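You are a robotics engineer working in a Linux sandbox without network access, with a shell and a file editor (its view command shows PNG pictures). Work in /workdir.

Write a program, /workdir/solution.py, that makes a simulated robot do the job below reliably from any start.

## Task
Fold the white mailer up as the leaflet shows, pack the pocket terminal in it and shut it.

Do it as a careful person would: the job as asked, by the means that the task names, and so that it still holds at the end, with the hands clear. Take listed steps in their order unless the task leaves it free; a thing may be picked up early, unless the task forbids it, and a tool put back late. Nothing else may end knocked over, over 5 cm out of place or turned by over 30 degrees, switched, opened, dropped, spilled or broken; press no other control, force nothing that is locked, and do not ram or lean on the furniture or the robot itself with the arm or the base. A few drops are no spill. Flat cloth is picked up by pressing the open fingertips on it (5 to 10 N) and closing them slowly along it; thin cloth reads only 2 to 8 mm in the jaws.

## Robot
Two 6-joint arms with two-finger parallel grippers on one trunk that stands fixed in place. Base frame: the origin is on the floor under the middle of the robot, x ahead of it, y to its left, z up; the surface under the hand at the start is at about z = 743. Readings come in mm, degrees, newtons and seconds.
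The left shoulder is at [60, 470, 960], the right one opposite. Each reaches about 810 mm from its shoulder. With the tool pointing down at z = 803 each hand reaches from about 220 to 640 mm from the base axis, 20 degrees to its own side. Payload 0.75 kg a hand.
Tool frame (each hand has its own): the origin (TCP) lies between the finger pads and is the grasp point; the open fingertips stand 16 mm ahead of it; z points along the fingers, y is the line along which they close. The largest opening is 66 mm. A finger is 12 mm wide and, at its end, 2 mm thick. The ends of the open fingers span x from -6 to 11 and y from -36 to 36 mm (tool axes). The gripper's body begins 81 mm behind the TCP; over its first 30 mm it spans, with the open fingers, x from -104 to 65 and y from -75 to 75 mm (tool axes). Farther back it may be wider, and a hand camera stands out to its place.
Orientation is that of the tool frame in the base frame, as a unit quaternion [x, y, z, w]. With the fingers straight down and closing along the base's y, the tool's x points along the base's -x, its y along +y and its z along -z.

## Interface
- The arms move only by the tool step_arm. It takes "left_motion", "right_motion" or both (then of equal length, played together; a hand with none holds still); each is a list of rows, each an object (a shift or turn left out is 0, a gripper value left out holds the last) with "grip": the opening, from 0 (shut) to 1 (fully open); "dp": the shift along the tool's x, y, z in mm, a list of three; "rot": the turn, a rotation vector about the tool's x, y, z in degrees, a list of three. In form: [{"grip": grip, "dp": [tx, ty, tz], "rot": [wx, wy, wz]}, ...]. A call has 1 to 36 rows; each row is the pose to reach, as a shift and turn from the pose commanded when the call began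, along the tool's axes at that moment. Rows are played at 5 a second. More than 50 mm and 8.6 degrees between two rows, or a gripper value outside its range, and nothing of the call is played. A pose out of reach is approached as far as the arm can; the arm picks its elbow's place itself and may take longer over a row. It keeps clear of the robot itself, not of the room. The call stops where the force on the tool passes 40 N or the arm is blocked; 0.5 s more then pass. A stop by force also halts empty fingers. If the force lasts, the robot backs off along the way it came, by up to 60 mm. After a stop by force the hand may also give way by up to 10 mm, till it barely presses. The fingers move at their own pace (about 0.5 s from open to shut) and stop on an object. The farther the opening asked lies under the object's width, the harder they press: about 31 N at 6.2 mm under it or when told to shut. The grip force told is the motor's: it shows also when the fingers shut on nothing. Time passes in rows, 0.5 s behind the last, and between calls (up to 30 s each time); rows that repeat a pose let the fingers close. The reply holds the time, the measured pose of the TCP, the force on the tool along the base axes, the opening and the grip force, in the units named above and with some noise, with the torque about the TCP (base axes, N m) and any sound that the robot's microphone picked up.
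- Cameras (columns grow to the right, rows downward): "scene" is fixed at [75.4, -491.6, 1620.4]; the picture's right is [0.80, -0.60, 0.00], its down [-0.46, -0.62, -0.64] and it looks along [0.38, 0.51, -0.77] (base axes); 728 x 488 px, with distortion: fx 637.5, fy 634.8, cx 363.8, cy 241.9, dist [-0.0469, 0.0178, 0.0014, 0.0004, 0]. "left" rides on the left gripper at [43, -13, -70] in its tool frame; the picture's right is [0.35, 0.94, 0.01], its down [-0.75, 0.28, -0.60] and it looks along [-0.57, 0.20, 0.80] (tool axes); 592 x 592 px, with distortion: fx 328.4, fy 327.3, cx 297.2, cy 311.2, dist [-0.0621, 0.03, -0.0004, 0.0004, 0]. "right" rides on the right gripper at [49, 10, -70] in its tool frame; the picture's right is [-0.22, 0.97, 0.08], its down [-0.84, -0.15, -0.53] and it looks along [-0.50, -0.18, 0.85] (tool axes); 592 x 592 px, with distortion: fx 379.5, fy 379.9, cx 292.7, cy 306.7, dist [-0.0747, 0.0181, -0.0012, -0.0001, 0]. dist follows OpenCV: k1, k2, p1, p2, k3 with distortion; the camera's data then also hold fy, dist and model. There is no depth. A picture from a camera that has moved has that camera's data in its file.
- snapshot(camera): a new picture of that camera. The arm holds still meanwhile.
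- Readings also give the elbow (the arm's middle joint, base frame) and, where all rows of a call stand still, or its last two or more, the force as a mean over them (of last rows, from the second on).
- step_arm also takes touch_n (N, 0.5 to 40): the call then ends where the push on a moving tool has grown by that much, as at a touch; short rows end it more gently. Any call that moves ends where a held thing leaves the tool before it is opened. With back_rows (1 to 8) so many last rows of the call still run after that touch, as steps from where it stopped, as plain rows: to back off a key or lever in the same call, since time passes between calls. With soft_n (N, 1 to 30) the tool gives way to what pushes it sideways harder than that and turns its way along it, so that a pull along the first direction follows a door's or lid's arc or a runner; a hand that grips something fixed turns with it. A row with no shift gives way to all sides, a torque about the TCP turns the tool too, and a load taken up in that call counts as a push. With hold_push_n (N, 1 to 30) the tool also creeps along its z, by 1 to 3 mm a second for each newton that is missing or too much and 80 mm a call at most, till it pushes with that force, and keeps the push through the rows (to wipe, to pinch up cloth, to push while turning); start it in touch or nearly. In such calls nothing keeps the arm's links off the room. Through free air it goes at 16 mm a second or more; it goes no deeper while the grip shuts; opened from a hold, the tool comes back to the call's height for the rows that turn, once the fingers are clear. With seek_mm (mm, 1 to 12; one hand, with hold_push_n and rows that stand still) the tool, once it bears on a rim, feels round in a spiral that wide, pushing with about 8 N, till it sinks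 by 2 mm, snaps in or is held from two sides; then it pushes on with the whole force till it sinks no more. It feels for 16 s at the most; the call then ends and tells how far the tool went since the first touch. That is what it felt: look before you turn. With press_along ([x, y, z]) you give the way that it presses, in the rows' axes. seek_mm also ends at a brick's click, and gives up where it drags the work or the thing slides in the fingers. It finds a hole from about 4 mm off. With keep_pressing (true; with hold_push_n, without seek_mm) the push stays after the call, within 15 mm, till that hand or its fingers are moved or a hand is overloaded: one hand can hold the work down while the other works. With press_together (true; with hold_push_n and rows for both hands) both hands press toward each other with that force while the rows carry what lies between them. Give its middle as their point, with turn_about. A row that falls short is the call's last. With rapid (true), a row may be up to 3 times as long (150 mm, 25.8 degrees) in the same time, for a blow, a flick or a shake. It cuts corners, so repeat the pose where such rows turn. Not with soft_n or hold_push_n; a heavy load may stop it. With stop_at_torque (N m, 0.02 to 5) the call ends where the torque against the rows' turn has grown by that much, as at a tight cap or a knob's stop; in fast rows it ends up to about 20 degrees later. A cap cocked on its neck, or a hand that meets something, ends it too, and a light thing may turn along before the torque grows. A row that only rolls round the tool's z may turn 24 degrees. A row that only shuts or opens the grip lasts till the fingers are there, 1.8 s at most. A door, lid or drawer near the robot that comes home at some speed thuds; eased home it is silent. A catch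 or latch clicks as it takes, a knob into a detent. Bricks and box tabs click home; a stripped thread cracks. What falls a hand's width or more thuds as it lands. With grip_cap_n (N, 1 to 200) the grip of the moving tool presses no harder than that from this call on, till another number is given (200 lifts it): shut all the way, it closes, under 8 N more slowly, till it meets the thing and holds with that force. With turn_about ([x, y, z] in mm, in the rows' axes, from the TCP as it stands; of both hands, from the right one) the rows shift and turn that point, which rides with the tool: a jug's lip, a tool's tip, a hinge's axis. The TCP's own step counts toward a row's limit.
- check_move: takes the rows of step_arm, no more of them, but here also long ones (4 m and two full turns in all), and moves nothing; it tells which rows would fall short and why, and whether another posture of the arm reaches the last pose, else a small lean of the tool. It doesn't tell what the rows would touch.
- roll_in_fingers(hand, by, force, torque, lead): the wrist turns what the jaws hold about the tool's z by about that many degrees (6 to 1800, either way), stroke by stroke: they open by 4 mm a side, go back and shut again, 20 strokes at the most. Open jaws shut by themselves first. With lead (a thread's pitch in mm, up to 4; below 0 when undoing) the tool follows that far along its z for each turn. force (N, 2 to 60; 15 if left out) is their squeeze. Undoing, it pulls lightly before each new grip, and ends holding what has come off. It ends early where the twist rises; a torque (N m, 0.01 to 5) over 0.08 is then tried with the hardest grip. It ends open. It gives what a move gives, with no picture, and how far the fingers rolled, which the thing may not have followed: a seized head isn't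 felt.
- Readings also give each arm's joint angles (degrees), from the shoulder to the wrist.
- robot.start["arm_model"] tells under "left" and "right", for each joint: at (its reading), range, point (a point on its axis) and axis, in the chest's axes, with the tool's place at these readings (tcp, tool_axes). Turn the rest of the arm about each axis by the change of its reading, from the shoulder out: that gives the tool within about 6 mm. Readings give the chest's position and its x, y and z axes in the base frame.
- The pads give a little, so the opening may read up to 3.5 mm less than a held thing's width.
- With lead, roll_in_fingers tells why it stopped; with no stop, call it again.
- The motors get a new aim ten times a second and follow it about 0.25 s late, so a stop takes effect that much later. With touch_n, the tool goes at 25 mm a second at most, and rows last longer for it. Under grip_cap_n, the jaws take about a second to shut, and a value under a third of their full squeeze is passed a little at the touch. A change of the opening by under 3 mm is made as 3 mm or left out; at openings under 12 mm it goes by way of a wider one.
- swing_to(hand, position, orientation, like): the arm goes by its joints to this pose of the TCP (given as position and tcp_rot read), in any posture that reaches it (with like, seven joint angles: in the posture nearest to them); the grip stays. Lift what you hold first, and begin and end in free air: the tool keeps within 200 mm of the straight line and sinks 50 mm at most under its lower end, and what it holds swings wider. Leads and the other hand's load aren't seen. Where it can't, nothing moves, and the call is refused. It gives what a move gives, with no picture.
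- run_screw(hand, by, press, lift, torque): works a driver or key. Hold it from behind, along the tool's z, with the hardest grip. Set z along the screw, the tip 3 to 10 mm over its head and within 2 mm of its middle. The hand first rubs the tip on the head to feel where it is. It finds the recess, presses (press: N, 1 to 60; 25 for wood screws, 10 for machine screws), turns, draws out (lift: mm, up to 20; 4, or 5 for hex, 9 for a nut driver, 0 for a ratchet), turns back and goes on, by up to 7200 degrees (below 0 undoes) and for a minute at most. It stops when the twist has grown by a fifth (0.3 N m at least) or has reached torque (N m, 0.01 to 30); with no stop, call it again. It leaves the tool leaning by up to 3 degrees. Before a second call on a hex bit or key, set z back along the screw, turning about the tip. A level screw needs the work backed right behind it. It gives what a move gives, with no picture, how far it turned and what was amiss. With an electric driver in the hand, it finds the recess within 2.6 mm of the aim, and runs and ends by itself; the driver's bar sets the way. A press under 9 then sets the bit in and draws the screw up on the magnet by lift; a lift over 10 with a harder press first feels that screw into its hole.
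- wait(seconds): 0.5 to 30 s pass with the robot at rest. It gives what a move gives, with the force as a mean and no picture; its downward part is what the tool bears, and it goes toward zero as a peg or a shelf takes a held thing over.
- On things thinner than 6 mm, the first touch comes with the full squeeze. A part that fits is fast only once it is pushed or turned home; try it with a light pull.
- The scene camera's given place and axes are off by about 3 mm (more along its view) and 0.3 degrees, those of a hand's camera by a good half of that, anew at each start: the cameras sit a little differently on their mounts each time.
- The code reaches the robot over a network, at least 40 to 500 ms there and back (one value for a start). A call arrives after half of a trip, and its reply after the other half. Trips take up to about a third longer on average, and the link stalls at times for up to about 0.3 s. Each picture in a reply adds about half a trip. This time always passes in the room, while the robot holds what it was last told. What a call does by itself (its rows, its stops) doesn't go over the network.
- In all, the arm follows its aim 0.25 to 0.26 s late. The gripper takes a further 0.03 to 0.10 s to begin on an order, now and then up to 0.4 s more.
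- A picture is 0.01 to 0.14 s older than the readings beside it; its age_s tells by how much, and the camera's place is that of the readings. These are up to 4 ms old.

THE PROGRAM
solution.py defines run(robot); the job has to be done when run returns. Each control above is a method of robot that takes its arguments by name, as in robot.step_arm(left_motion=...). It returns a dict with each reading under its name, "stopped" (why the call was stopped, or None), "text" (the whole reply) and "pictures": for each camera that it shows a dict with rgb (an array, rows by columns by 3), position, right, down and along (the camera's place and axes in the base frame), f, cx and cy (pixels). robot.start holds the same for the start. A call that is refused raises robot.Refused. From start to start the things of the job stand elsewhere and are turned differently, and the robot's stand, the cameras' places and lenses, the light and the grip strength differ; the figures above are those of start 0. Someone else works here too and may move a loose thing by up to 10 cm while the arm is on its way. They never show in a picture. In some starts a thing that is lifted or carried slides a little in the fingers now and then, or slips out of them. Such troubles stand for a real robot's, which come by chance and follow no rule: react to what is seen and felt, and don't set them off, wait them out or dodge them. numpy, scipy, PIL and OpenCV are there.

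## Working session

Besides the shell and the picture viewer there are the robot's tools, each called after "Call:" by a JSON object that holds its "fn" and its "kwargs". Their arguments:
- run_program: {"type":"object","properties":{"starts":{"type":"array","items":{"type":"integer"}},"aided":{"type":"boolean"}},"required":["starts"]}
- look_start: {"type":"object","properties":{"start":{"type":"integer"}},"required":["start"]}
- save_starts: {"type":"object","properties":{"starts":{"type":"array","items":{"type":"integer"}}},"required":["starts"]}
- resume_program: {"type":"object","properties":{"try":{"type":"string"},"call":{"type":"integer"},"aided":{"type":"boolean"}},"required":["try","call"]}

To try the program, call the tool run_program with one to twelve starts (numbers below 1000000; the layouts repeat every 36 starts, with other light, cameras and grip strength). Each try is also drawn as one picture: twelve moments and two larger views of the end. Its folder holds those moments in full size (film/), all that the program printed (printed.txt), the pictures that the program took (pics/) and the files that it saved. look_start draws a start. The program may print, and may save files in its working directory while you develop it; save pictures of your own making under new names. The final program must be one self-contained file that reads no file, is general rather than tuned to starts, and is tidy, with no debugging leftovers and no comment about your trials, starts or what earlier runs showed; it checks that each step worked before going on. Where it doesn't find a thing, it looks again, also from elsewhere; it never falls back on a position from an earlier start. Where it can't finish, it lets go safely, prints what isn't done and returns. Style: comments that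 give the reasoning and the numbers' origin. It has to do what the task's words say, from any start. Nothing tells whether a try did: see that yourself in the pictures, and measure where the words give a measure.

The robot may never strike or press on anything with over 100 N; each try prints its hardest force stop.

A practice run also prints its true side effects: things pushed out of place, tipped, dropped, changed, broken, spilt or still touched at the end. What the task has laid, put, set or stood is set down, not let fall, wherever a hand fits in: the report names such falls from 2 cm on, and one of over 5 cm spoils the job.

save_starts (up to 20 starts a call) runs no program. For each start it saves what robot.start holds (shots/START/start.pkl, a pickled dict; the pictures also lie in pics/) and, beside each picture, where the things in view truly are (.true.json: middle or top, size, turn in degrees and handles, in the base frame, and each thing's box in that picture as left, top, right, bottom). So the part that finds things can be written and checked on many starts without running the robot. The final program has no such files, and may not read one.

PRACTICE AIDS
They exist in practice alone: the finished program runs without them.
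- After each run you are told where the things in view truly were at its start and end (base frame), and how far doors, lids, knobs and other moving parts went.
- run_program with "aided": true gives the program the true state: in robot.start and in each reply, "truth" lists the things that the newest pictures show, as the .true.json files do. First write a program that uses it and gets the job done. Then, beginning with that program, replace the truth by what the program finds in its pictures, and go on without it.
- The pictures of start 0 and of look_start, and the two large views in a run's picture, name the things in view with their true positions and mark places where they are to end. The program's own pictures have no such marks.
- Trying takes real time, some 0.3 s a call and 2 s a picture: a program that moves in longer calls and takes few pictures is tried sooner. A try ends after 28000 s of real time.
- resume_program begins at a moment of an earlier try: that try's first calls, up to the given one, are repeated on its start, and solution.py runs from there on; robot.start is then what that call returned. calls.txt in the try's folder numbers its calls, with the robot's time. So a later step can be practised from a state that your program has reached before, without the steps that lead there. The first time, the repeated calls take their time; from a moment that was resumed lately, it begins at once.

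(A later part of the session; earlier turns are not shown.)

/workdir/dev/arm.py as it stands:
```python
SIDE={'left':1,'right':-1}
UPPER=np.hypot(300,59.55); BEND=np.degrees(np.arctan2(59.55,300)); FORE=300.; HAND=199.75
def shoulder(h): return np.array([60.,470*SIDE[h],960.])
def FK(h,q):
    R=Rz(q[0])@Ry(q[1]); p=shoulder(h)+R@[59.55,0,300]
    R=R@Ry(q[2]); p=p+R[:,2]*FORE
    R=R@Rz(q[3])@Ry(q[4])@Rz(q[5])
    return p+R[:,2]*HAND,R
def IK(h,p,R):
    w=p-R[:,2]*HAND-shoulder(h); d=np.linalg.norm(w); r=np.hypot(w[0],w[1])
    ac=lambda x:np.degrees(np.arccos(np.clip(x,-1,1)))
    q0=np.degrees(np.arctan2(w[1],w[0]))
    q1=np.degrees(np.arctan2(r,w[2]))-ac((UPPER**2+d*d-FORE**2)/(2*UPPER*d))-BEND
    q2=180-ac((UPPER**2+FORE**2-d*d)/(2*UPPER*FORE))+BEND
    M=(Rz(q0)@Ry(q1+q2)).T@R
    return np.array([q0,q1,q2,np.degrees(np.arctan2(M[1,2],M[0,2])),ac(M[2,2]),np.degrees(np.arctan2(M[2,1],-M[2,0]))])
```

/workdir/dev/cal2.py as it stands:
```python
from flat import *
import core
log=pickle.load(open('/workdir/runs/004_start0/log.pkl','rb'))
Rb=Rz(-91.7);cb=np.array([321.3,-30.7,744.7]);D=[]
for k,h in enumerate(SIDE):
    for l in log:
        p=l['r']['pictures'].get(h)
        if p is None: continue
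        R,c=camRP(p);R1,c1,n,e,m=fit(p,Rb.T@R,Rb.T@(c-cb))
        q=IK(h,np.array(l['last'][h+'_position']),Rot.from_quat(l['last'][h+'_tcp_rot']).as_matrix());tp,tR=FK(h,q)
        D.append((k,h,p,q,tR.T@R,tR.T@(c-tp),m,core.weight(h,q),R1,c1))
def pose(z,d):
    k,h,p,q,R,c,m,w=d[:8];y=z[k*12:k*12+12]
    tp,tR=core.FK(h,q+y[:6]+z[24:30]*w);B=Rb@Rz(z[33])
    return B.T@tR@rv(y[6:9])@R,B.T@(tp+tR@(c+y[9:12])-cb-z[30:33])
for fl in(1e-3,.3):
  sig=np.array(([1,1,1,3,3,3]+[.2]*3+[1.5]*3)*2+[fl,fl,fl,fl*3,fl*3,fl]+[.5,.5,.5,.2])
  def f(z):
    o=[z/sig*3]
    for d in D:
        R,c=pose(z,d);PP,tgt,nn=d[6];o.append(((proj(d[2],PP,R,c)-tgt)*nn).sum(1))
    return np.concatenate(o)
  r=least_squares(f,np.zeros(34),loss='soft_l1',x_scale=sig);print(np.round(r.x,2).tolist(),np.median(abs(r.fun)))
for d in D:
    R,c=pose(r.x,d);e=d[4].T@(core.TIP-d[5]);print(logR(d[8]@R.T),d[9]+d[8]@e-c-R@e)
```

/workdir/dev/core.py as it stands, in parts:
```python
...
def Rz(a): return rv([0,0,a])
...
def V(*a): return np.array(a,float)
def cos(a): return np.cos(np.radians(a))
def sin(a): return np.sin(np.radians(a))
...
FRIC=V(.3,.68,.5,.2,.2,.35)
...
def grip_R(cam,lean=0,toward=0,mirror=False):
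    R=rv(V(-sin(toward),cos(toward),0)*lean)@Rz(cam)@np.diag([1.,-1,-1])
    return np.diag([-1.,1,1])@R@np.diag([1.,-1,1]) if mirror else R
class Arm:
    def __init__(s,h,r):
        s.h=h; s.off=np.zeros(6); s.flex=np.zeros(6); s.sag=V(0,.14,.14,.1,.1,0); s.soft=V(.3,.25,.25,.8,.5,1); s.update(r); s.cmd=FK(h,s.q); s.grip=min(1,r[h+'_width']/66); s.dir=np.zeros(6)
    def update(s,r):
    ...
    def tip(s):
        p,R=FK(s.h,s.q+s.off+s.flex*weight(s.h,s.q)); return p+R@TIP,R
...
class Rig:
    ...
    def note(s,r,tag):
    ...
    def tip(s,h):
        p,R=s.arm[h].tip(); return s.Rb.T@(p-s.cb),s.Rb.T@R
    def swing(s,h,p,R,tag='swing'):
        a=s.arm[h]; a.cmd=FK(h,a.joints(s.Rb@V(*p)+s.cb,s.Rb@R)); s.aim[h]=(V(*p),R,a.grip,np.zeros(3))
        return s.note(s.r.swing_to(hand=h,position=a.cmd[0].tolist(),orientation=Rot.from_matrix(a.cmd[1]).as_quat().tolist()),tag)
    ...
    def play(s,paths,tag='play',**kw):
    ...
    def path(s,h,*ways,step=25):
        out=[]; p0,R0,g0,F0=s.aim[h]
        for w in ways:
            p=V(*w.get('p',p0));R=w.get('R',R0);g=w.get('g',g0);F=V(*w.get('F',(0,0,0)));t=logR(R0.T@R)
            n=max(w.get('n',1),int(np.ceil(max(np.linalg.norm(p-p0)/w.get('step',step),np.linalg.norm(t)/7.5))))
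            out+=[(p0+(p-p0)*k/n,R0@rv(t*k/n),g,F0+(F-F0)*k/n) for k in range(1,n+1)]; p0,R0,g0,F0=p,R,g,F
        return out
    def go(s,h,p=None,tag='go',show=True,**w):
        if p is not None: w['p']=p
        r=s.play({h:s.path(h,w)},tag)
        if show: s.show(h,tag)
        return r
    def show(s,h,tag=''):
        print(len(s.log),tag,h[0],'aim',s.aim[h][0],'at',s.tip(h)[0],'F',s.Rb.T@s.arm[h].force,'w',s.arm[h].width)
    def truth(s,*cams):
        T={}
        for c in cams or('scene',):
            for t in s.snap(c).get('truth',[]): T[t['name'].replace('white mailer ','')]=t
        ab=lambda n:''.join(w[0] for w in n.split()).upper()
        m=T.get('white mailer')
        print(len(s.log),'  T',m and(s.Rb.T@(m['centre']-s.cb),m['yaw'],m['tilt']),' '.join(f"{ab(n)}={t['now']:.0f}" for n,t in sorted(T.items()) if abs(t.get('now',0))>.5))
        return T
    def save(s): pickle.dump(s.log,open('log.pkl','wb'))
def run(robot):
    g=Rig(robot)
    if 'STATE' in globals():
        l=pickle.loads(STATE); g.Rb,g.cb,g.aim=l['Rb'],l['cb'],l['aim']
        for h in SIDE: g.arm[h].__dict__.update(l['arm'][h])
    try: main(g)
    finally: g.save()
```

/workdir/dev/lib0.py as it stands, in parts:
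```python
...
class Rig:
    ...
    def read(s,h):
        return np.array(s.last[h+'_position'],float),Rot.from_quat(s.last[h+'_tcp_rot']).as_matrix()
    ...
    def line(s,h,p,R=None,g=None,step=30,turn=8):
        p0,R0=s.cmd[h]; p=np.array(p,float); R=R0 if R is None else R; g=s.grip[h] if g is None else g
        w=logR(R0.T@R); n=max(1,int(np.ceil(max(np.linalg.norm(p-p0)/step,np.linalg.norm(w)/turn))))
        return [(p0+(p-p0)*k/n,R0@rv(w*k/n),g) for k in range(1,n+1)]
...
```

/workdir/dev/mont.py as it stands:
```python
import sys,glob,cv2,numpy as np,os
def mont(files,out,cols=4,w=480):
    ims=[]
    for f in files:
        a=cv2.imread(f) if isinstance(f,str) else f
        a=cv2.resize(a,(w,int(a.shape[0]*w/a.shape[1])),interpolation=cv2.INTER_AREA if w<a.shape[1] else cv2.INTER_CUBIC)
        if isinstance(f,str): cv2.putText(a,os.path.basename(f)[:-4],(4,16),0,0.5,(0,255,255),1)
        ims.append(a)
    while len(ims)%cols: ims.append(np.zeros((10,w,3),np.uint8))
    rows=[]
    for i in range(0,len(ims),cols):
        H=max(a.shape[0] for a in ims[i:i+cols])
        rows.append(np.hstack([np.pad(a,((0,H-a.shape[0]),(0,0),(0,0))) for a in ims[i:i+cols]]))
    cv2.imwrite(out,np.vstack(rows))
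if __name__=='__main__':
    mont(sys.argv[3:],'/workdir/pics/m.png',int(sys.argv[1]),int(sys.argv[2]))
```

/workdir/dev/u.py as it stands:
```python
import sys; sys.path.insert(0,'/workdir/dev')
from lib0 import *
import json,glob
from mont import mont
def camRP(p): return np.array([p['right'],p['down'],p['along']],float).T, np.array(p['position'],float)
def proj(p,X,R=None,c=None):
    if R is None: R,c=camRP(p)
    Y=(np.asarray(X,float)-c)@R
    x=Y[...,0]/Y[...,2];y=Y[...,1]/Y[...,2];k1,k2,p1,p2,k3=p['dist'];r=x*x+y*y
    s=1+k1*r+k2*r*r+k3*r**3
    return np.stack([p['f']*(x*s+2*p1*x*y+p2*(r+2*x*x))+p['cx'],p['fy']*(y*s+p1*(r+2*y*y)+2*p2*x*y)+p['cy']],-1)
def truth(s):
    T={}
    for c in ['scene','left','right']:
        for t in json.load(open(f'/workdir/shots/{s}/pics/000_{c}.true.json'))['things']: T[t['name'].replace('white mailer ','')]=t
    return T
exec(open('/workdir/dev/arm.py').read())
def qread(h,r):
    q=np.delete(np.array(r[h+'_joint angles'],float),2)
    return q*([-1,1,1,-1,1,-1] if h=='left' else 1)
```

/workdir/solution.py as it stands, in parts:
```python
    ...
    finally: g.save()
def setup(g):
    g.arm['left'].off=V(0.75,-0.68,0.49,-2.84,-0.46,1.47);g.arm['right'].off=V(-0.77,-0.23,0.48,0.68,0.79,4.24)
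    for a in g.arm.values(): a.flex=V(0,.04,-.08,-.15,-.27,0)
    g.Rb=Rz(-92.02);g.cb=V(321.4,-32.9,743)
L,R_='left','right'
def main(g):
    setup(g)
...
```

Call:
{"fn": "run_program", "kwargs": {"starts": [0], "aided": true}}

```text
start 0: the program ran to its end; ended at 27 s after 34 calls; force stops 0; side effects: pack box is still touched; picture: runs/008_start0/film.png
truly, at the start (base frame, mm): white mailer middle [321.0, -31.0, 744.0], turned -92.0 degrees; pocket terminal middle [590.0, -297.0, 756.0], turned 93.0 degrees; white mailer inside top [325.0, -31.0, 745.0], turned -92.0 degrees; white mailer right inner wall middle [316.0, -209.0, 744.0], turned to 0.0 degrees (shut 90.0, open 0.0); white mailer right wall top middle [317.0, -181.0, 744.0], turned to 0.0 degrees (shut 90.0, open 0.0); white mailer left outer wall middle [325.0, 91.0, 744.0], turned to 0.0 degrees (shut 90.0, open 0.0); white mailer left back ear middle [405.0, 85.0, 744.0], turned to 0.0 degrees (shut 90.0, open 0.0); white mailer right outer wall middle [318.0, -153.0, 744.0], turned to 0.0 degrees (shut 90.0, open 0.0); white mailer left wall top middle [326.0, 120.0, 744.0], turned to 0.0 degrees (shut 90.0, open 0.0); white mailer back wall middle [404.0, -33.0, 744.0], turned to -0.0 degrees (shut 90.0, open 0.0); white mailer right back ear middle [399.0, -151.0, 744.0], turned to 0.0 degrees (shut 90.0, open 0.0); white mailer left inner wall middle [327.0, 147.0, 744.0], turned to 0.0 degrees (shut 90.0, open 0.0); white mailer left front ear middle [244.0, 89.0, 744.0], turned to -0.0 degrees (shut 90.0, open 0.0); white mailer front wall middle [240.0, -28.0, 744.0], turned to 0.0 degrees (shut 90.0, open 0.0); white mailer left lid wing middle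 [490.0, 71.0, 744.0], turned to 0.0 degrees (shut 90.0, open 0.0); white mailer right front ear middle [238.0, -146.0, 744.0], turned to -0.0 degrees (shut 90.0, open 0.0)
truly, at the end (base frame, mm): white mailer middle [322.0, -31.0, 744.0], turned -92.0 degrees; pocket terminal middle [590.0, -297.0, 756.0], turned 93.0 degrees; white mailer inside top [326.0, -31.0, 745.0], turned -92.0 degrees; white mailer left inner wall middle [327.0, 147.0, 745.0], turned to 0.3 degrees (shut 90.0, open 0.0); white mailer left wall top middle [326.0, 120.0, 744.0], turned to 0.4 degrees (shut 90.0, open 0.0); white mailer right outer wall middle [318.0, -153.0, 744.0], turned to 0.0 degrees (shut 90.0, open 0.0); white mailer left outer wall middle [325.0, 91.0, 744.0], turned to 0.7 degrees (shut 90.0, open 0.0); white mailer back wall middle [404.0, -33.0, 744.0], turned to 0.0 degrees (shut 90.0, open 0.0); white mailer front wall middle [240.0, -28.0, 744.0], turned to 0.0 degrees (shut 90.0, open 0.0); white mailer right wall top middle [317.0, -181.0, 744.0], turned to -0.0 degrees (shut 90.0, open 0.0); white mailer right back ear middle [399.0, -151.0, 744.0], turned to 0.0 degrees (shut 90.0, open 0.0); white mailer right front ear middle [238.0, -146.0, 744.0], turned to 0.0 degrees (shut 90.0, open 0.0); white mailer left back ear middle [405.0, 85.0, 744.0], turned to 0.0 degrees (shut 90.0, open 0.0); white mailer left front ear middle [245.0, 89.0, 744.0], turned to 0.0 degrees (shut 90.0, open 0.0); white mailer right inner wall middle [317.0, -209.0, 744.0], turned to -0.0 degrees (shut 90.0, open 0.0); white mailer lid middle [484.0, -35.0, 744.0], turned to -0.0 degrees (shut 90.0, open 0.0)
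truly, parts that move: white mailer right inner wall turns from 90 (shut) to 0 (open) degrees: 0 at the start, 0 to 0 on the way, -0 at the end; white mailer right wall top turns from 90 (shut) to 0 (open) degrees: 0 at the start, 0 to 0 on the way, -0 at the end; white mailer left outer wall turns from 90 (shut) to 0 (open) degrees: 0 at the start, 0 to 0.7 on the way, 0.7 at the end; white mailer left back ear turns from 90 (shut) to 0 (open) degrees: 0 at the start, 0 to 0 on the way, 0 at the end; white mailer right outer wall turns from 90 (shut) to 0 (open) degrees: 0 at the start, 0 to 0 on the way, 0 at the end; white mailer left wall top turns from 90 (shut) to 0 (open) degrees: 0 at the start, 0 to 0.4 on the way, 0.4 at the end; white mailer back wall turns from 90 (shut) to 0 (open) degrees: -0 at the start, -0 to -0 on the way, 0 at the end; white mailer right back ear turns from 90 (shut) to 0 (open) degrees: 0 at the start, 0 to 0 on the way, 0 at the end
3 go r aim [40.  0. 20.] at [40.8 -1.3 19.8] F [0.2 0.3 0.4] w 0.0
4 go r aim [40.  0.  2.] at [42.2 -1.8  1.8] F [ 0.8 -1.9  3.7] w 0.0
5 go r aim [40.  0.  2.] at [42.  -1.7  1.6] F [ 5.3 -4.1 22.3] w 0.0
6 go l aim [-212.    0.   15.] at [-213.5    0.3   14.4] F [-1.6 -1.4  0.9] w 0.0
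7 go l aim [-209.    0.    0.] at [-209.4    0.     0.8] F [-4.8 -3.5  5.5] w 0.0
8 go l aim [-203.     0.     0.8] at [-208.3    0.2    0.8] F [-4.  -3.2  4.6] w 0.0
9 go l aim [-203.     0.     0.8] at [-204.9    1.3    0.8] F [-6.9 -3.   4. ] w 0.0
10   T (array([-1.9,  0.5,  1. ]), -92.0, 0) 
11 go l aim [-203.     0.     1.8] at [-204.9    1.3    0.7] F [-4.7  1.8  0.5] w 0.0
13   T (array([-1.9,  0.5,  1. ]), -92.0, 0) 
14 go l aim [-203.     0.     2.8] at [-205.     1.1    2.1] F [-2.1  4.  -0.8] w 0.0
16   T (array([-1.9,  0.5,  1. ]), -92.0, 0) LOW=1
17 go l aim [-203.     0.     4.8] at [-204.9   -0.3    3.7] F [-0.7  0.7 -1.7] w 0.0
19   T (array([-1.9,  0.5,  1. ]), -92.0, 0) LOW=1
20 go l aim [-203.     0.     7.8] at [-199.8   -0.5    8.8] F [-0.3 -0.2 -1.7] w 0.0
22   T (array([-1.9,  0.5,  1. ]), -92.0, 0) LOW=1
23 go l aim [-203.     0.    10.8] at [-198.9   -1.1   12.4] F [ 2.3  1.5 -1.6] w 0.0
25   T (array([-1.9,  0.5,  1. ]), -92.0, 0) LOW=1
26 go l aim [-203.     0.    15.8] at [-199.5    0.1   17.6] F [ 1.8  1.9 -2.3] w 0.0
28   T (array([-1.9,  0.5,  1. ]), -92.0, 0) LOW=1
29 go l aim [-203.     0.    20.8] at [-200.     0.7   22.8] F [ 1.9  1.4 -1.6] w 0.0
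31   T (array([-1.9,  0.5,  1. ]), -92.0, 0) LOW=1
32 go l aim [-203.     0.    30.8] at [-201.2   -1.    31.4] F [ 1.3  1.  -1.7] w 0.0
34   T (array([-1.9,  0.5,  1. ]), -92.0, 0) LOW=1
```

```bash
cd /workdir/dev && python3 - <<'EOF'
s=open('/workdir/dev/core.py').read()
s=s.replace("s.soft=V(.3,.25,.25,.8,.5,1)","s.soft=V(.7,.23,.25,.8,.55,1)")
s=s.replace("def run(robot):","""def setup(g):
    g.arm['left'].off=V(0.75,-0.68,0.49,-2.84,-0.46,1.47);g.arm['right'].off=V(-0.77,-0.23,0.48,0.68,0.79,4.24)
    for a in g.arm.values(): a.flex=V(0,.04,-.08,-.15,-.27,0)
    g.Rb=Rz(-92.02);g.cb=V(321.4,-32.9,743)
L,R_='left','right'
def run(robot):""")
open('/workdir/dev/core.py','w').write(s)
EOF
cat > e4.py <<'EOF'
def main(g):
    setup(g)
    R=grip_R(-90,45,180); low=lambda x,z:V(x,-76,z)-R[:,1]*33
    g.swing(L,(-230,-50,120),R)
    g.swing(R_,(70,0,120),grip_R(-90,20,0))
    g.go(R_,(60,0,20),g=0)
    g.go(R_,(60,0,2),step=4)
    g.go(R_,F=(0,0,-10),n=3)
    g.go(L,low(-152,15),g=1)
    g.go(L,low(-150,1),step=3)
    z=(g.tip(L)[0]+g.tip(L)[1][:,1]*33)[2]; print('z',z)
    g.go(L,low(-143,z),step=2,F=(4,0,0)); g.truth(L)
    g.go(L,low(-141,z+4),n=3,F=(4,0,0)); g.truth(L)
    g.go(L,low(-150,z+3));g.go(L,low(-150,z),n=2)
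    g.go(L,low(-135,z+1),step=3); g.truth(L)
    g.go(L,low(-128,z+10),step=3); g.truth(L)
    g.go(L,low(-155,z+10),step=8); g.truth(L)
    g.go(L,low(-150,z+1),step=8);g.go(L,low(-128,z+3),step=8)
    def on(a,r,gr): return dict(p=V(-93.4-r*cos(a),-76,1+r*sin(a)),R=grip_R(-90,np.clip(90-a,-45,45),180),g=gr,step=6)
    g.go(L,**on(45,35,1)|dict(p=low(-93.4-25,26))); g.truth(L)
    for k in range(1,6): g.go(L,p=V(-93.4-25,-76,26)-R[:,1]*(33-6*k),g=1-k*12/66,show=False)
    now=45
    for a in(60,90,120,140):
        g.play({L:g.path(L,*[on(b,35,.09) for b in np.linspace(now,a,6)])}); g.show(L); g.truth(L)
        g.go(L,g=1,n=3,show=False); now=g.truth(L,'scene')['left front ear']['now']
    g.note(g.r.wait(seconds=20),'w'); g.truth(L,'scene')
EOF
cat core.py e4.py > ../solution.py
```

```text
(no output)
```

Call:
{"fn": "run_program", "kwargs": {"starts": [0], "aided": true}}

```text
start 0: the program ran to its end; ended at 81 s after 51 calls; force stops 0; side effects: pack box is still touched; picture: runs/009_start0/film.png
truly, at the start (base frame, mm): white mailer middle [321.0, -31.0, 744.0], turned -92.0 degrees; pocket terminal middle [590.0, -297.0, 756.0], turned 93.0 degrees; white mailer inside top [325.0, -31.0, 745.0], turned -92.0 degrees; white mailer right inner wall middle [316.0, -209.0, 744.0], turned to 0.0 degrees (shut 90.0, open 0.0); white mailer right wall top middle [317.0, -181.0, 744.0], turned to 0.0 degrees (shut 90.0, open 0.0); white mailer left outer wall middle [325.0, 91.0, 744.0], turned to 0.0 degrees (shut 90.0, open 0.0); white mailer left back ear middle [405.0, 85.0, 744.0], turned to 0.0 degrees (shut 90.0, open 0.0); white mailer right outer wall middle [318.0, -153.0, 744.0], turned to 0.0 degrees (shut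 90.0, open 0.0); white mailer left wall top middle [326.0, 120.0, 744.0], turned to 0.0 degrees (shut 90.0, open 0.0); white mailer back wall middle [404.0, -33.0, 744.0], turned to -0.0 degrees (shut 90.0, open 0.0); white mailer right back ear middle [399.0, -151.0, 744.0], turned to 0.0 degrees (shut 90.0, open 0.0); white mailer left inner wall middle [327.0, 147.0, 744.0], turned to 0.0 degrees (shut 90.0, open 0.0); white mailer left front ear middle [244.0, 89.0, 744.0], turned to -0.0 degrees (shut 90.0, open 0.0); white mailer front wall middle [240.0, -28.0, 744.0], turned to 0.0 degrees (shut 90.0, open 0.0); white mailer left lid wing middle [490.0, 71.0, 744.0], turned to 0.0 degrees (shut 90.0, open 0.0); white mailer right front ear middle [238.0, -146.0, 744.0], turned to -0.0 degrees (shut 90.0, open 0.0)
truly, at the end (base frame, mm): white mailer middle [319.0, -36.0, 744.0], turned -89.0 degrees; pocket terminal middle [590.0, -297.0, 756.0], turned 93.0 degrees; white mailer inside top [323.0, -36.0, 745.0], turned -89.0 degrees; white mailer right outer wall middle [321.0, -158.0, 744.0], turned to 0.0 degrees (shut 90.0, open 0.0); white mailer left front ear middle [236.0, 80.0, 744.0], turned to -0.0 degrees (shut 90.0, open 0.0); white mailer right wall top middle [322.0, -187.0, 744.0], turned to -0.0 degrees (shut 90.0, open 0.0); white mailer front wall middle [237.0, -38.0, 744.0], turned to 0.0 degrees (shut 90.0, open 0.0); white mailer left outer wall middle [316.0, 86.0, 744.0], turned to 0.1 degrees (shut 90.0, open 0.0); white mailer right back ear middle [402.0, -152.0, 744.0], turned to 0.0 degrees (shut 90.0, open 0.0); white mailer right front ear middle [241.0, -156.0, 744.0], turned to 0.0 degrees (shut 90.0, open 0.0); white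 mailer back wall middle [401.0, -35.0, 744.0], turned to 0.0 degrees (shut 90.0, open 0.0); white mailer left wall top middle [316.0, 114.0, 744.0], turned to -0.1 degrees (shut 90.0, open 0.0); white mailer right inner wall middle [323.0, -214.0, 744.0], turned to -0.0 degrees (shut 90.0, open 0.0); white mailer left inner wall middle [315.0, 142.0, 744.0], turned to -0.1 degrees (shut 90.0, open 0.0); white mailer left back ear middle [397.0, 83.0, 744.0], turned to 0.0 degrees (shut 90.0, open 0.0); white mailer right lid wing middle [486.0, -139.0, 744.0], turned to 0.0 degrees (shut 90.0, open 0.0)
truly, parts that move: white mailer right inner wall turns from 90 (shut) to 0 (open) degrees: 0 at the start, 0 to 0 on the way, -0 at the end; white mailer right wall top turns from 90 (shut) to 0 (open) degrees: 0 at the start, 0 to 0 on the way, -0 at the end; white mailer left outer wall turns from 90 (shut) to 0 (open) degrees: 0 at the start, 0 to 0.4 on the way, 0.1 at the end; white mailer left back ear turns from 90 (shut) to 0 (open) degrees: 0 at the start, 0 to 0 on the way, 0 at the end; white mailer right outer wall turns from 90 (shut) to 0 (open) degrees: 0 at the start, 0 to 0 on the way, 0 at the end; white mailer left wall top turns from 90 (shut) to 0 (open) degrees: 0 at the start, -0.1 to 0 on the way, -0.1 at the end; white mailer back wall turns from 90 (shut) to 0 (open) degrees: -0 at the start, -0 to -0 on the way, 0 at the end; white mailer right back ear turns from 90 (shut) to 0 (open) degrees: 0 at the start, 0 to 0 on the way, 0 at the end
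3 go r aim [60.  0. 20.] at [61.7 -0.5 18.5] F [ 1.3 -1.7  1.1] w 0.0
4 go r aim [60.  0.  2.] at [59.1  0.1  2.1] F [ 1.9 -1.4  2.3] w 0.0
5 go r aim [60.  0.  2.] at [58.7  0.3  1.8] F [-4.3  2.2  9.7] w 0.0
6 go l aim [-128.7  -76.    38.3] at [-130.6  -77.6   36.5] F [-1.1 -1.1  1.3] w 66.1
7 go l aim [-126.7  -76.    24.3] at [-127.9  -75.7   25.9] F [-10.2  -4.7  14.1] w 65.5
z 2.420544093456172
8 go l aim [-119.7  -76.    25.8] at [-122.   -73.3   25.9] F [-5.1 -1.4  3.6] w 65.8
9   T (array([-1.9, -0.5,  1. ]), -91.0, 0) 
10 go l aim [-117.7  -76.    29.8] at [-114.2  -77.3   31.7] F [-1.4 -0.3 -1.8] w 66.1
11   T (array([-0.9, -1.4,  1. ]), -91.0, 0) 
12 go l aim [-126.7  -76.    28.8] at [-126.6  -76.3   28.3] F [ 1.9  0.6 -1.3] w 66.1
13 go l aim [-126.7  -76.    25.8] at [-128.1  -77.7   25.8] F [-5.9 -3.4 10.6] w 65.8
14 go l aim [-111.7  -76.    26.8] at [-118.3  -70.1   25.6] F [-8.2 -0.9  9.9] w 65.8
15   T (array([ 0.2, -2.4,  1. ]), -90.0, 0) LFE=1
16 go l aim [-104.7  -76.    35.8] at [-116.4  -70.5   28.3] F [-9.  -0.3 -1.8] w 66.1
17   T (array([ 0.2, -2.4,  1. ]), -90.0, 0) LFE=4
18 go l aim [-131.7  -76.    35.8] at [-132.6  -77.7   34.9] F [ 1.6  1.9 -1.3] w 66.1
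19   T (array([ 0.2, -2.4,  1. ]), -90.0, 0) LFE=1
20 go l aim [-126.7  -76.    26.8] at [-128.8  -75.7   25.9] F [-3.4 -2.2  4.9] w 65.8
21 go l aim [-104.7  -76.    28.8] at [-116.   -70.7   25.3] F [-17.7  -6.5  17.8] w 66.1
22 go l aim [-95.1 -76.   49.3] at [-107.7  -71.6   39.6] F [-1.5 -0.3 -2.2] w 66.1
23   T (array([ 3.2, -3.3,  1. ]), -89.0, 0) 
29  l aim [-110.9  -76.    31.3] at [-111.6  -75.5   31. ] F [-0.6 -0.2 -1.5] w 5.9
30   T (array([ 3.2, -3.3,  1. ]), -89.0, 0) 
33   T (array([ 3.2, -3.3,  1. ]), -89.0, 0) 
34  l aim [-93.4 -76.   36. ] at [-95.1 -76.5  35.9] F [-2.9 -1.6  0.8] w 6.3
35   T (array([ 3.2, -3.3,  1. ]), -89.0, 0) 
38   T (array([ 3.2, -3.3,  1. ]), -89.0, 0) 
39  l aim [-75.9 -76.   31.3] at [-76.6 -76.4  32.2] F [-3.4 -1.2  0.7] w 6.6
40   T (array([ 3.2, -3.3,  1. ]), -89.0, 0) 
43   T (array([ 3.2, -3.3,  1. ]), -89.0, 0) 
  !! play ['left hand out of reach, approached as far as the arm can: row 30 (row 30: joint 2 at its end (1 is at the shoulder); short by 8.0 mm and 6.0 degrees)']
44  l aim [-66.6 -76.   23.5] at [-74.5 -71.8  33.7] F [-19.9  -6.9   7.9] w 6.6
45   T (array([ 3.2, -3.3,  1. ]), -89.0, 0) 
48   T (array([ 3.2, -3.3,  1. ]), -89.0, 0) 
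51   T (array([ 3.2, -2.3,  1. ]), -89.0, 0)
```

```bash
cd /workdir; rm -f pics/m.png; ls runs/009_start0/pics | head -30 | tr '\n' ' '; python3 dev/mont.py 3 592 runs/009_start0/pics/0{09,15,17}_left.png
```

```text
000_left.json 000_left.png 000_right.json 000_right.png 000_scene.json 000_scene.png 011_left.json 011_left.png 013_left.json 013_left.png 018_left.json 018_left.png 020_left.json 020_left.png 023_left.json 023_left.png 027_left.json 027_left.png 036_left.json 036_left.png 038_left.json 038_left.png 039_scene.json 039_scene.png 041_left.json 041_left.png 044_left.json 044_left.png 045_scene.json 045_scene.png [ WARN:0@0.008] global loadsave.cpp:275 findDecoder imread_('runs/009_start0/pics/009_left.png'): can't open/read file: check file path/integrity
Traceback (most recent call last):
  File "/workdir/dev/mont.py", line 16, in <module>
    mont(sys.argv[3:],'/workdir/pics/m.png',int(sys.argv[1]),int(sys.argv[2]))
    ~~~~^^^^^^^^^^^^^^^^^^^^^^^^^^^^^^^^^^^^^^^^^^^^^^^^^^^^^^^^^^^^^^^^^^^^^^
  File "/workdir/dev/mont.py", line 6, in mont
    a=cv2.resize(a,(w,int(a.shape[0]*w/a.shape[1])),interpolation=cv2.INTER_AREA if w<a.shape[1] else cv2.INTER_CUBIC)
                          ^^^^^^^
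AttributeError: 'NoneType' object has no attribute 'shape'
```

View /workdir/pics/m.png

```text
The path /workdir/pics/m.png does not exist. Please provide a valid path.
```

```bash
cd /workdir; cat > dev/v.py <<'EOF'
# v.py run cols width [lognumbers | camera name]  -> pics/m.png from the log's pictures
import sys,glob,pickle,cv2,os,numpy as np
sys.path.insert(0,'/workdir/dev')
from mont import mont
if os.path.exists('/workdir/pics/m.png'): os.remove('/workdir/pics/m.png')
d=sorted(glob.glob('/workdir/runs/*'))[-1] if sys.argv[1]=='-' else glob.glob(f'/workdir/runs/{sys.argv[1]}*')[0]
log=pickle.load(open(d+'/log.pkl','rb'));ims=[];sel=sys.argv[4:]
for i,l in enumerate(log):
    for c,p in l['r'].get('pictures',{}).items():
        if not sel or str(i+1) in sel or c in sel or l['tag'] in sel:
            a=p['rgb']; a=cv2.imdecode(a,1) if a.ndim<3 else a
            a=a[...,::-1].copy();cv2.putText(a,f"{i+1} {c} {l['tag']}",(4,24),0,.8,(0,255,255),2);ims.append(a)
print(d,len(ims));mont(ims,'/workdir/pics/m.png',int(sys.argv[2]),int(sys.argv[3]))
EOF
python3 dev/v.py 009 3 592 9 15 17
```

```text
/workdir/runs/009_start0 3
```

View /workdir/pics/m.png

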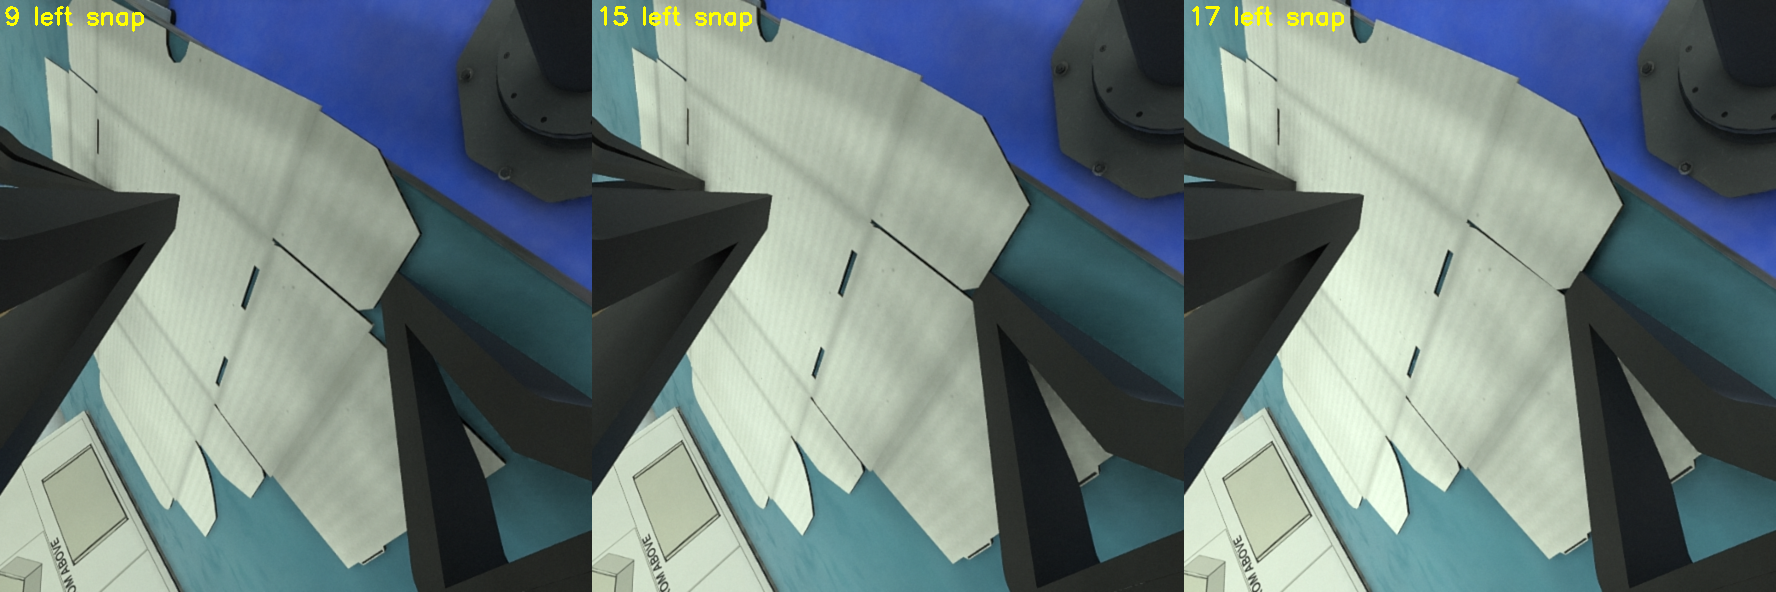

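```bash
cd /workdir/dev && cat > e4.py <<'EOF'
def main(g):
    setup(g)
    R=grip_R(-90,12,180); Y=78; low=lambda x,z:V(x,Y,z)-R[:,1]*33
    g.swing(L,(-200,50,120),R)
    g.swing(R_,(70,60,120),grip_R(0,15,0))
    g.go(R_,(70,60,20))
    g.go(R_,(70,60,2),step=4)
    g.go(R_,F=(0,0,-15),n=3)
    g.go(L,low(-152,15),g=1)
    g.go(L,low(-148,1),step=3)
    z=(g.tip(L)[0]+g.tip(L)[1][:,1]*33)[2]; print('z',z)
    g.go(L,low(-145,z),step=2,F=(8,0,0),n=3); g.truth(L)
    for a in(3,6,10,15,20,30,45):
        g.go(L,low(-93.4-52*cos(a),z+52*sin(a)),n=3,F=(8*cos(a),0,-8*sin(a))); g.truth(L)
    g.go(L,low(-152,37),step=8); g.truth(L)
    g.go(L,low(-152,z),step=8);g.go(L,low(-140,z),step=8); g.truth(L)
    g.go(L,low(-130,20),step=8); g.truth(L)
    g.go(L,low(-110,30),step=8); g.truth(L)
    g.go(L,low(-94,30),step=8); g.truth(L)
    g.go(L,low(-140,30),step=8); g.truth(L)
    g.go(L,low(-140,10),step=8);g.go(L,low(-94,25),step=8)
    for x,z in((-80,25),(-65,20),(-55,10)):
        g.go(L,low(x,z),step=8); g.truth(L)
        g.go(L,low(-94,25),step=8,show=False);g.go(L,low(-140,20),step=8,show=False); g.truth(L)
    g.note(g.r.wait(seconds=20),'w'); g.truth(L)
EOF
cat core.py e4.py > ../solution.py
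```

```text
(no output)
```

Call:
{"fn": "run_program", "kwargs": {"starts": [0], "aided": true}}

```text
start 0: the program ran to its end; ended at 76 s after 55 calls; force stops 0; side effects: pack box is still touched; pack box back is still touched; picture: runs/010_start0/film.png
truly, at the start (base frame, mm): white mailer middle [321.0, -31.0, 744.0], turned -92.0 degrees; pocket terminal middle [590.0, -297.0, 756.0], turned 93.0 degrees; white mailer inside top [325.0, -31.0, 745.0], turned -92.0 degrees; white mailer right inner wall middle [316.0, -209.0, 744.0], turned to 0.0 degrees (shut 90.0, open 0.0); white mailer right wall top middle [317.0, -181.0, 744.0], turned to 0.0 degrees (shut 90.0, open 0.0); white mailer left outer wall middle [325.0, 91.0, 744.0], turned to 0.0 degrees (shut 90.0, open 0.0); white mailer left back ear middle [405.0, 85.0, 744.0], turned to 0.0 degrees (shut 90.0, open 0.0); white mailer right outer wall middle [318.0, -153.0, 744.0], turned to 0.0 degrees (shut 90.0, open 0.0); white mailer left wall top middle [326.0, 120.0, 744.0], turned to 0.0 degrees (shut 90.0, open 0.0); white mailer back wall middle [404.0, -33.0, 744.0], turned to -0.0 degrees (shut 90.0, open 0.0); white mailer right back ear middle [399.0, -151.0, 744.0], turned to 0.0 degrees (shut 90.0, open 0.0); white mailer left inner wall middle [327.0, 147.0, 744.0], turned to 0.0 degrees (shut 90.0, open 0.0); white mailer left front ear middle [244.0, 89.0, 744.0], turned to -0.0 degrees (shut 90.0, open 0.0); white mailer front wall middle [240.0, -28.0, 744.0], turned to 0.0 degrees (shut 90.0, open 0.0); white mailer left lid wing middle [490.0, 71.0, 744.0], turned to 0.0 degrees (shut 90.0, open 0.0); white mailer right front ear middle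 [238.0, -146.0, 744.0], turned to -0.0 degrees (shut 90.0, open 0.0)
truly, at the end (base frame, mm): white mailer middle [326.0, -33.0, 744.0], turned -93.0 degrees; pocket terminal middle [590.0, -297.0, 756.0], turned 93.0 degrees; white mailer inside top [330.0, -33.0, 745.0], turned -93.0 degrees; white mailer left back ear middle [412.0, 56.0, 768.0], turned to 88.7 degrees (shut 90.0, open 0.0); white mailer right back ear middle [400.0, -155.0, 744.0], turned to 0.1 degrees (shut 90.0, open 0.0); white mailer back wall middle [408.0, -38.0, 744.0], turned to -0.0 degrees (shut 90.0, open 0.0); white mailer right outer wall middle [319.0, -155.0, 744.0], turned to 0.0 degrees (shut 90.0, open 0.0); white mailer left outer wall middle [333.0, 89.0, 744.0], turned to 0.1 degrees (shut 90.0, open 0.0); white mailer left wall top middle [335.0, 117.0, 744.0], turned to -0.0 degrees (shut 90.0, open 0.0); white mailer left lid wing middle [497.0, 64.0, 744.0], turned to 0.1 degrees (shut 90.0, open 0.0); white mailer left inner wall middle [336.0, 145.0, 744.0], turned to -0.0 degrees (shut 90.0, open 0.0); white mailer right lid wing middle [485.0, -149.0, 744.0], turned to 0.3 degrees (shut 90.0, open 0.0); white mailer lid middle [489.0, -42.0, 744.0], turned to 0.0 degrees (shut 90.0, open 0.0); white mailer right front ear middle [239.0, -146.0, 744.0], turned to 0.0 degrees (shut 90.0, open 0.0); white mailer left front ear middle [253.0, 89.0, 744.0], turned to 0.0 degrees (shut 90.0, open 0.0); white mailer front wall middle [245.0, -28.0, 744.0], turned to 0.0 degrees (shut 90.0, open 0.0)
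truly, parts that move: white mailer right inner wall turns from 90 (shut) to 0 (open) degrees: 0 at the start, 0 to 0 on the way, -0 at the end; white mailer right wall top turns from 90 (shut) to 0 (open) degrees: 0 at the start, 0 to 0 on the way, -0 at the end; white mailer left outer wall turns from 90 (shut) to 0 (open) degrees: 0 at the start, 0 to 0.2 on the way, 0.1 at the end; white mailer left back ear turns from 90 (shut) to 0 (open) degrees: 0 at the start, 0 to 168.3 on the way, 88.7 at the end; white mailer right outer wall turns from 90 (shut) to 0 (open) degrees: 0 at the start, 0 to 0 on the way, 0 at the end; white mailer left wall top turns from 90 (shut) to 0 (open) degrees: 0 at the start, 0 to 0 on the way, -0 at the end; white mailer back wall turns from 90 (shut) to 0 (open) degrees: -0 at the start, -0 to -0 on the way, -0 at the end; white mailer right back ear turns from 90 (shut) to 0 (open) degrees: 0 at the start, 0 to 0.1 on the way, 0.1 at the end
, 0) 
12 go l aim [-112.8   78.    13.5] at [-112.7   77.4   10.8] F [-5.5  3.6 -2.4] w 66.1
13   T (array([-1.9,  0.5,  1. ]), -92.0, 0) LBE=3
14 go l aim [-112.3   78.    17.1] at [-99.5  64.8  16.1] F [-0.3 -0.2 -1. ] w 66.1
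15   T (array([-1.9,  0.5,  1. ]), -92.0, 0) LBE=1
16 go l aim [-111.3   78.    21.6] at [-96.6  66.8  22.4] F [ 0.9  0.  -1.6] w 66.1
17   T (array([-1.9,  0.5,  1. ]), -92.0, 0) LBE=1
18 go l aim [-110.    78.    25.9] at [-96.3  67.2  25.6] F [-0.1  0.2 -1. ] w 66.1
19   T (array([-1.9,  0.5,  1. ]), -92.0, 0) LBE=1
20 go l aim [-106.2   78.    34.1] at [-95.3  66.6  31.1] F [-1.4  0.5 -1.9] w 66.1
21   T (array([-1.9,  0.5,  1. ]), -92.0, 0) LBE=1
22 go l aim [-97.9  78.   44.9] at [-89.9  66.3  38.5] F [-0.8  0.3 -1.3] w 66.1
23   T (array([-1.9,  0.5,  1. ]), -92.0, 0) LBE=1
24 go l aim [-119.7   78.    43.9] at [-120.3   77.2   41.8] F [ 2.4  2.5 -1.1] w 66.1
25   T (array([-1.9,  0.5,  1. ]), -92.0, 0) LBE=1
26 go l aim [-119.7   78.     8.1] at [-121.3   78.3    7.9] F [-0.3  0.3  2.6] w 66.1
27 go l aim [-107.7   78.     8.1] at [-113.1   79.7    7.7] F [-4.3 -2.9  1.4] w 66.1
28   T (array([-1.9,  0.5,  1. ]), -92.0, 0) LBE=1
29 go l aim [-97.7  78.   26.9] at [-111.1   80.    19.3] F [-6.2 -2.2 -0.5] w 66.1
30   T (array([-1.9,  0.5,  1. ]), -92.0, 0) LBE=15
31 go l aim [-77.7  78.   36.9] at [-79.5  77.8  35.7] F [-3.3 -2.9  0.7] w 66.1
32   T (array([-1.9,  0.5,  1. ]), -92.0, 0) LBE=64
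33 go l aim [-61.7  78.   36.9] at [-64.7  79.6  36.5] F [-3.5 -3.4  1.3] w 66.1
34   T (array([-1.9,  0.5,  1. ]), -92.0, 0) LBE=85
35 go l aim [-107.7   78.    36.9] at [-107.6   77.    34.7] F [ 2.8  1.6 -2.2] w 66.1
36   T (array([-1.9,  0.5,  1. ]), -92.0, 0) LBE=41
37 go l aim [-107.7   78.    16.9] at [-108.2   77.4   16.8] F [0.4 0.6 1. ] w 66.1
38 go l aim [-61.7  78.   31.9] at [-64.4  78.7  30.8] F [-3.5 -2.6  0.1] w 66.1
39 go l aim [-47.7  78.   31.9] at [-58.5  82.   30.3] F [-15.6  -7.7   3.1] w 66.1
40   T (array([-1.9,  0.5,  1. ]), -92.0, 0) LBE=98
43   T (array([-1.9,  0.5,  1. ]), -92.0, 0) LBE=50
44 go l aim [-32.7  78.   26.9] at [-55.4  91.3  23.4] F [-24.8  -9.6   4.6] w 66.1
45   T (array([-1. ,  2.6,  1. ]), -93.0, 0) LBE=104
48   T (array([-1. ,  2.6,  1. ]), -93.0, 0) LBE=56
49 go l aim [-22.7  78.   16.9] at [-37.3  88.   14.1] F [-5.  -2.4  0.4] w 66.1
50   T (array([-0.1,  4.6,  1. ]), -93.0, 0) LBE=168
53   T (array([-0.1,  4.6,  1. ]), -93.0, 0) LBE=89
55   T (array([-0.1,  4.6,  1. ]), -93.0, 0) LBE=89
```

```bash
cd /workdir/dev
cat > mk.py <<'EOF'
import sys,glob,pickle
s=open('/workdir/dev/core.py').read()+open(f'/workdir/dev/{sys.argv[1]}.py').read()
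if len(sys.argv)>2:
    d=glob.glob(f'/workdir/runs/{sys.argv[2]}*')[0];log=pickle.load(open(d+'/log.pkl','rb'))
    n=len(open(d+'/calls.txt').read().strip().split('\n'));k=int(sys.argv[3])
    last=int(open(d+'/calls.txt').read().strip().split('\n')[-1].split()[0])
    l=dict(log[k-1]);l.pop('r');s+=f'\nSTATE={pickle.dumps(l)!r}\n';print(d,'call',k+last-len(log))
open('/workdir/solution.py','w').write(s)
EOF
cat > e5.py <<'EOF'
def main(g):
    R=grip_R(-90,0,180); Y=84; s=dict(show=False,step=10)
    g.go(L,(-100,Y,80),R=R,**s);g.go(L,(-65,Y,80),g=0,**s)
    on=lambda a:V(-93.4-38*cos(a),Y,3+38*sin(a))
    for lo in(60,30,0):
        g.go(L,(-65,Y,70),**s);g.go(L,on(130),**s)
        g.play({L:g.path(L,*[dict(p=on(a)) for a in range(120,lo-1,-10)])});g.show(L);g.truth(L,'scene')
        g.play({L:g.path(L,*[dict(p=on(a)) for a in range(lo,131,10)])});g.truth(L,'scene')
    g.go(L,(-65,Y,90),**s)
    # side flap
    R=grip_R(-90,12,180); Y=8; low=lambda x,z:V(x,Y,z)-R[:,1]*33
    g.go(L,low(-210,80),R=R,g=1,show=False)
    for h in(6,12,25):
        g.go(L,low(-210,15),show=False);g.go(L,low(-206,1),step=4,show=False)
        g.go(L,low(-196,1),step=3);g.go(L,low(-194,h),step=2); g.truth(L)
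        g.go(L,low(-210,h),step=5,show=False); g.truth(L)
EOF
python3 mk.py e5 010 55
python3 - <<'EOF'
from u import *
# platform: intersect its edges from two scene cameras
ims=[]
for s in(2,4,7,9):
    p=pickle.load(open(f'/workdir/shots/{s}/start.pkl','rb'))['pictures']['scene']
    y,x=np.meshgrid(np.arange(800,-800,-2.),np.arange(900,-300,-2.))
    a=cv2.remap(p['rgb'][...,::-1],proj(p,np.stack([x,y,0*x+833],-1)).astype(np.float32),None,cv2.INTER_CUBIC)
    for k in(100,150,200): cv2.line(a,(0,(900-k)//2),(800,(900-k)//2),(0,0,255))
    ims.append(a[200:])
mont(ims,'/workdir/pics/m.png',2,800)
EOF
```

```text
/workdir/runs/010_start0 call 55
```

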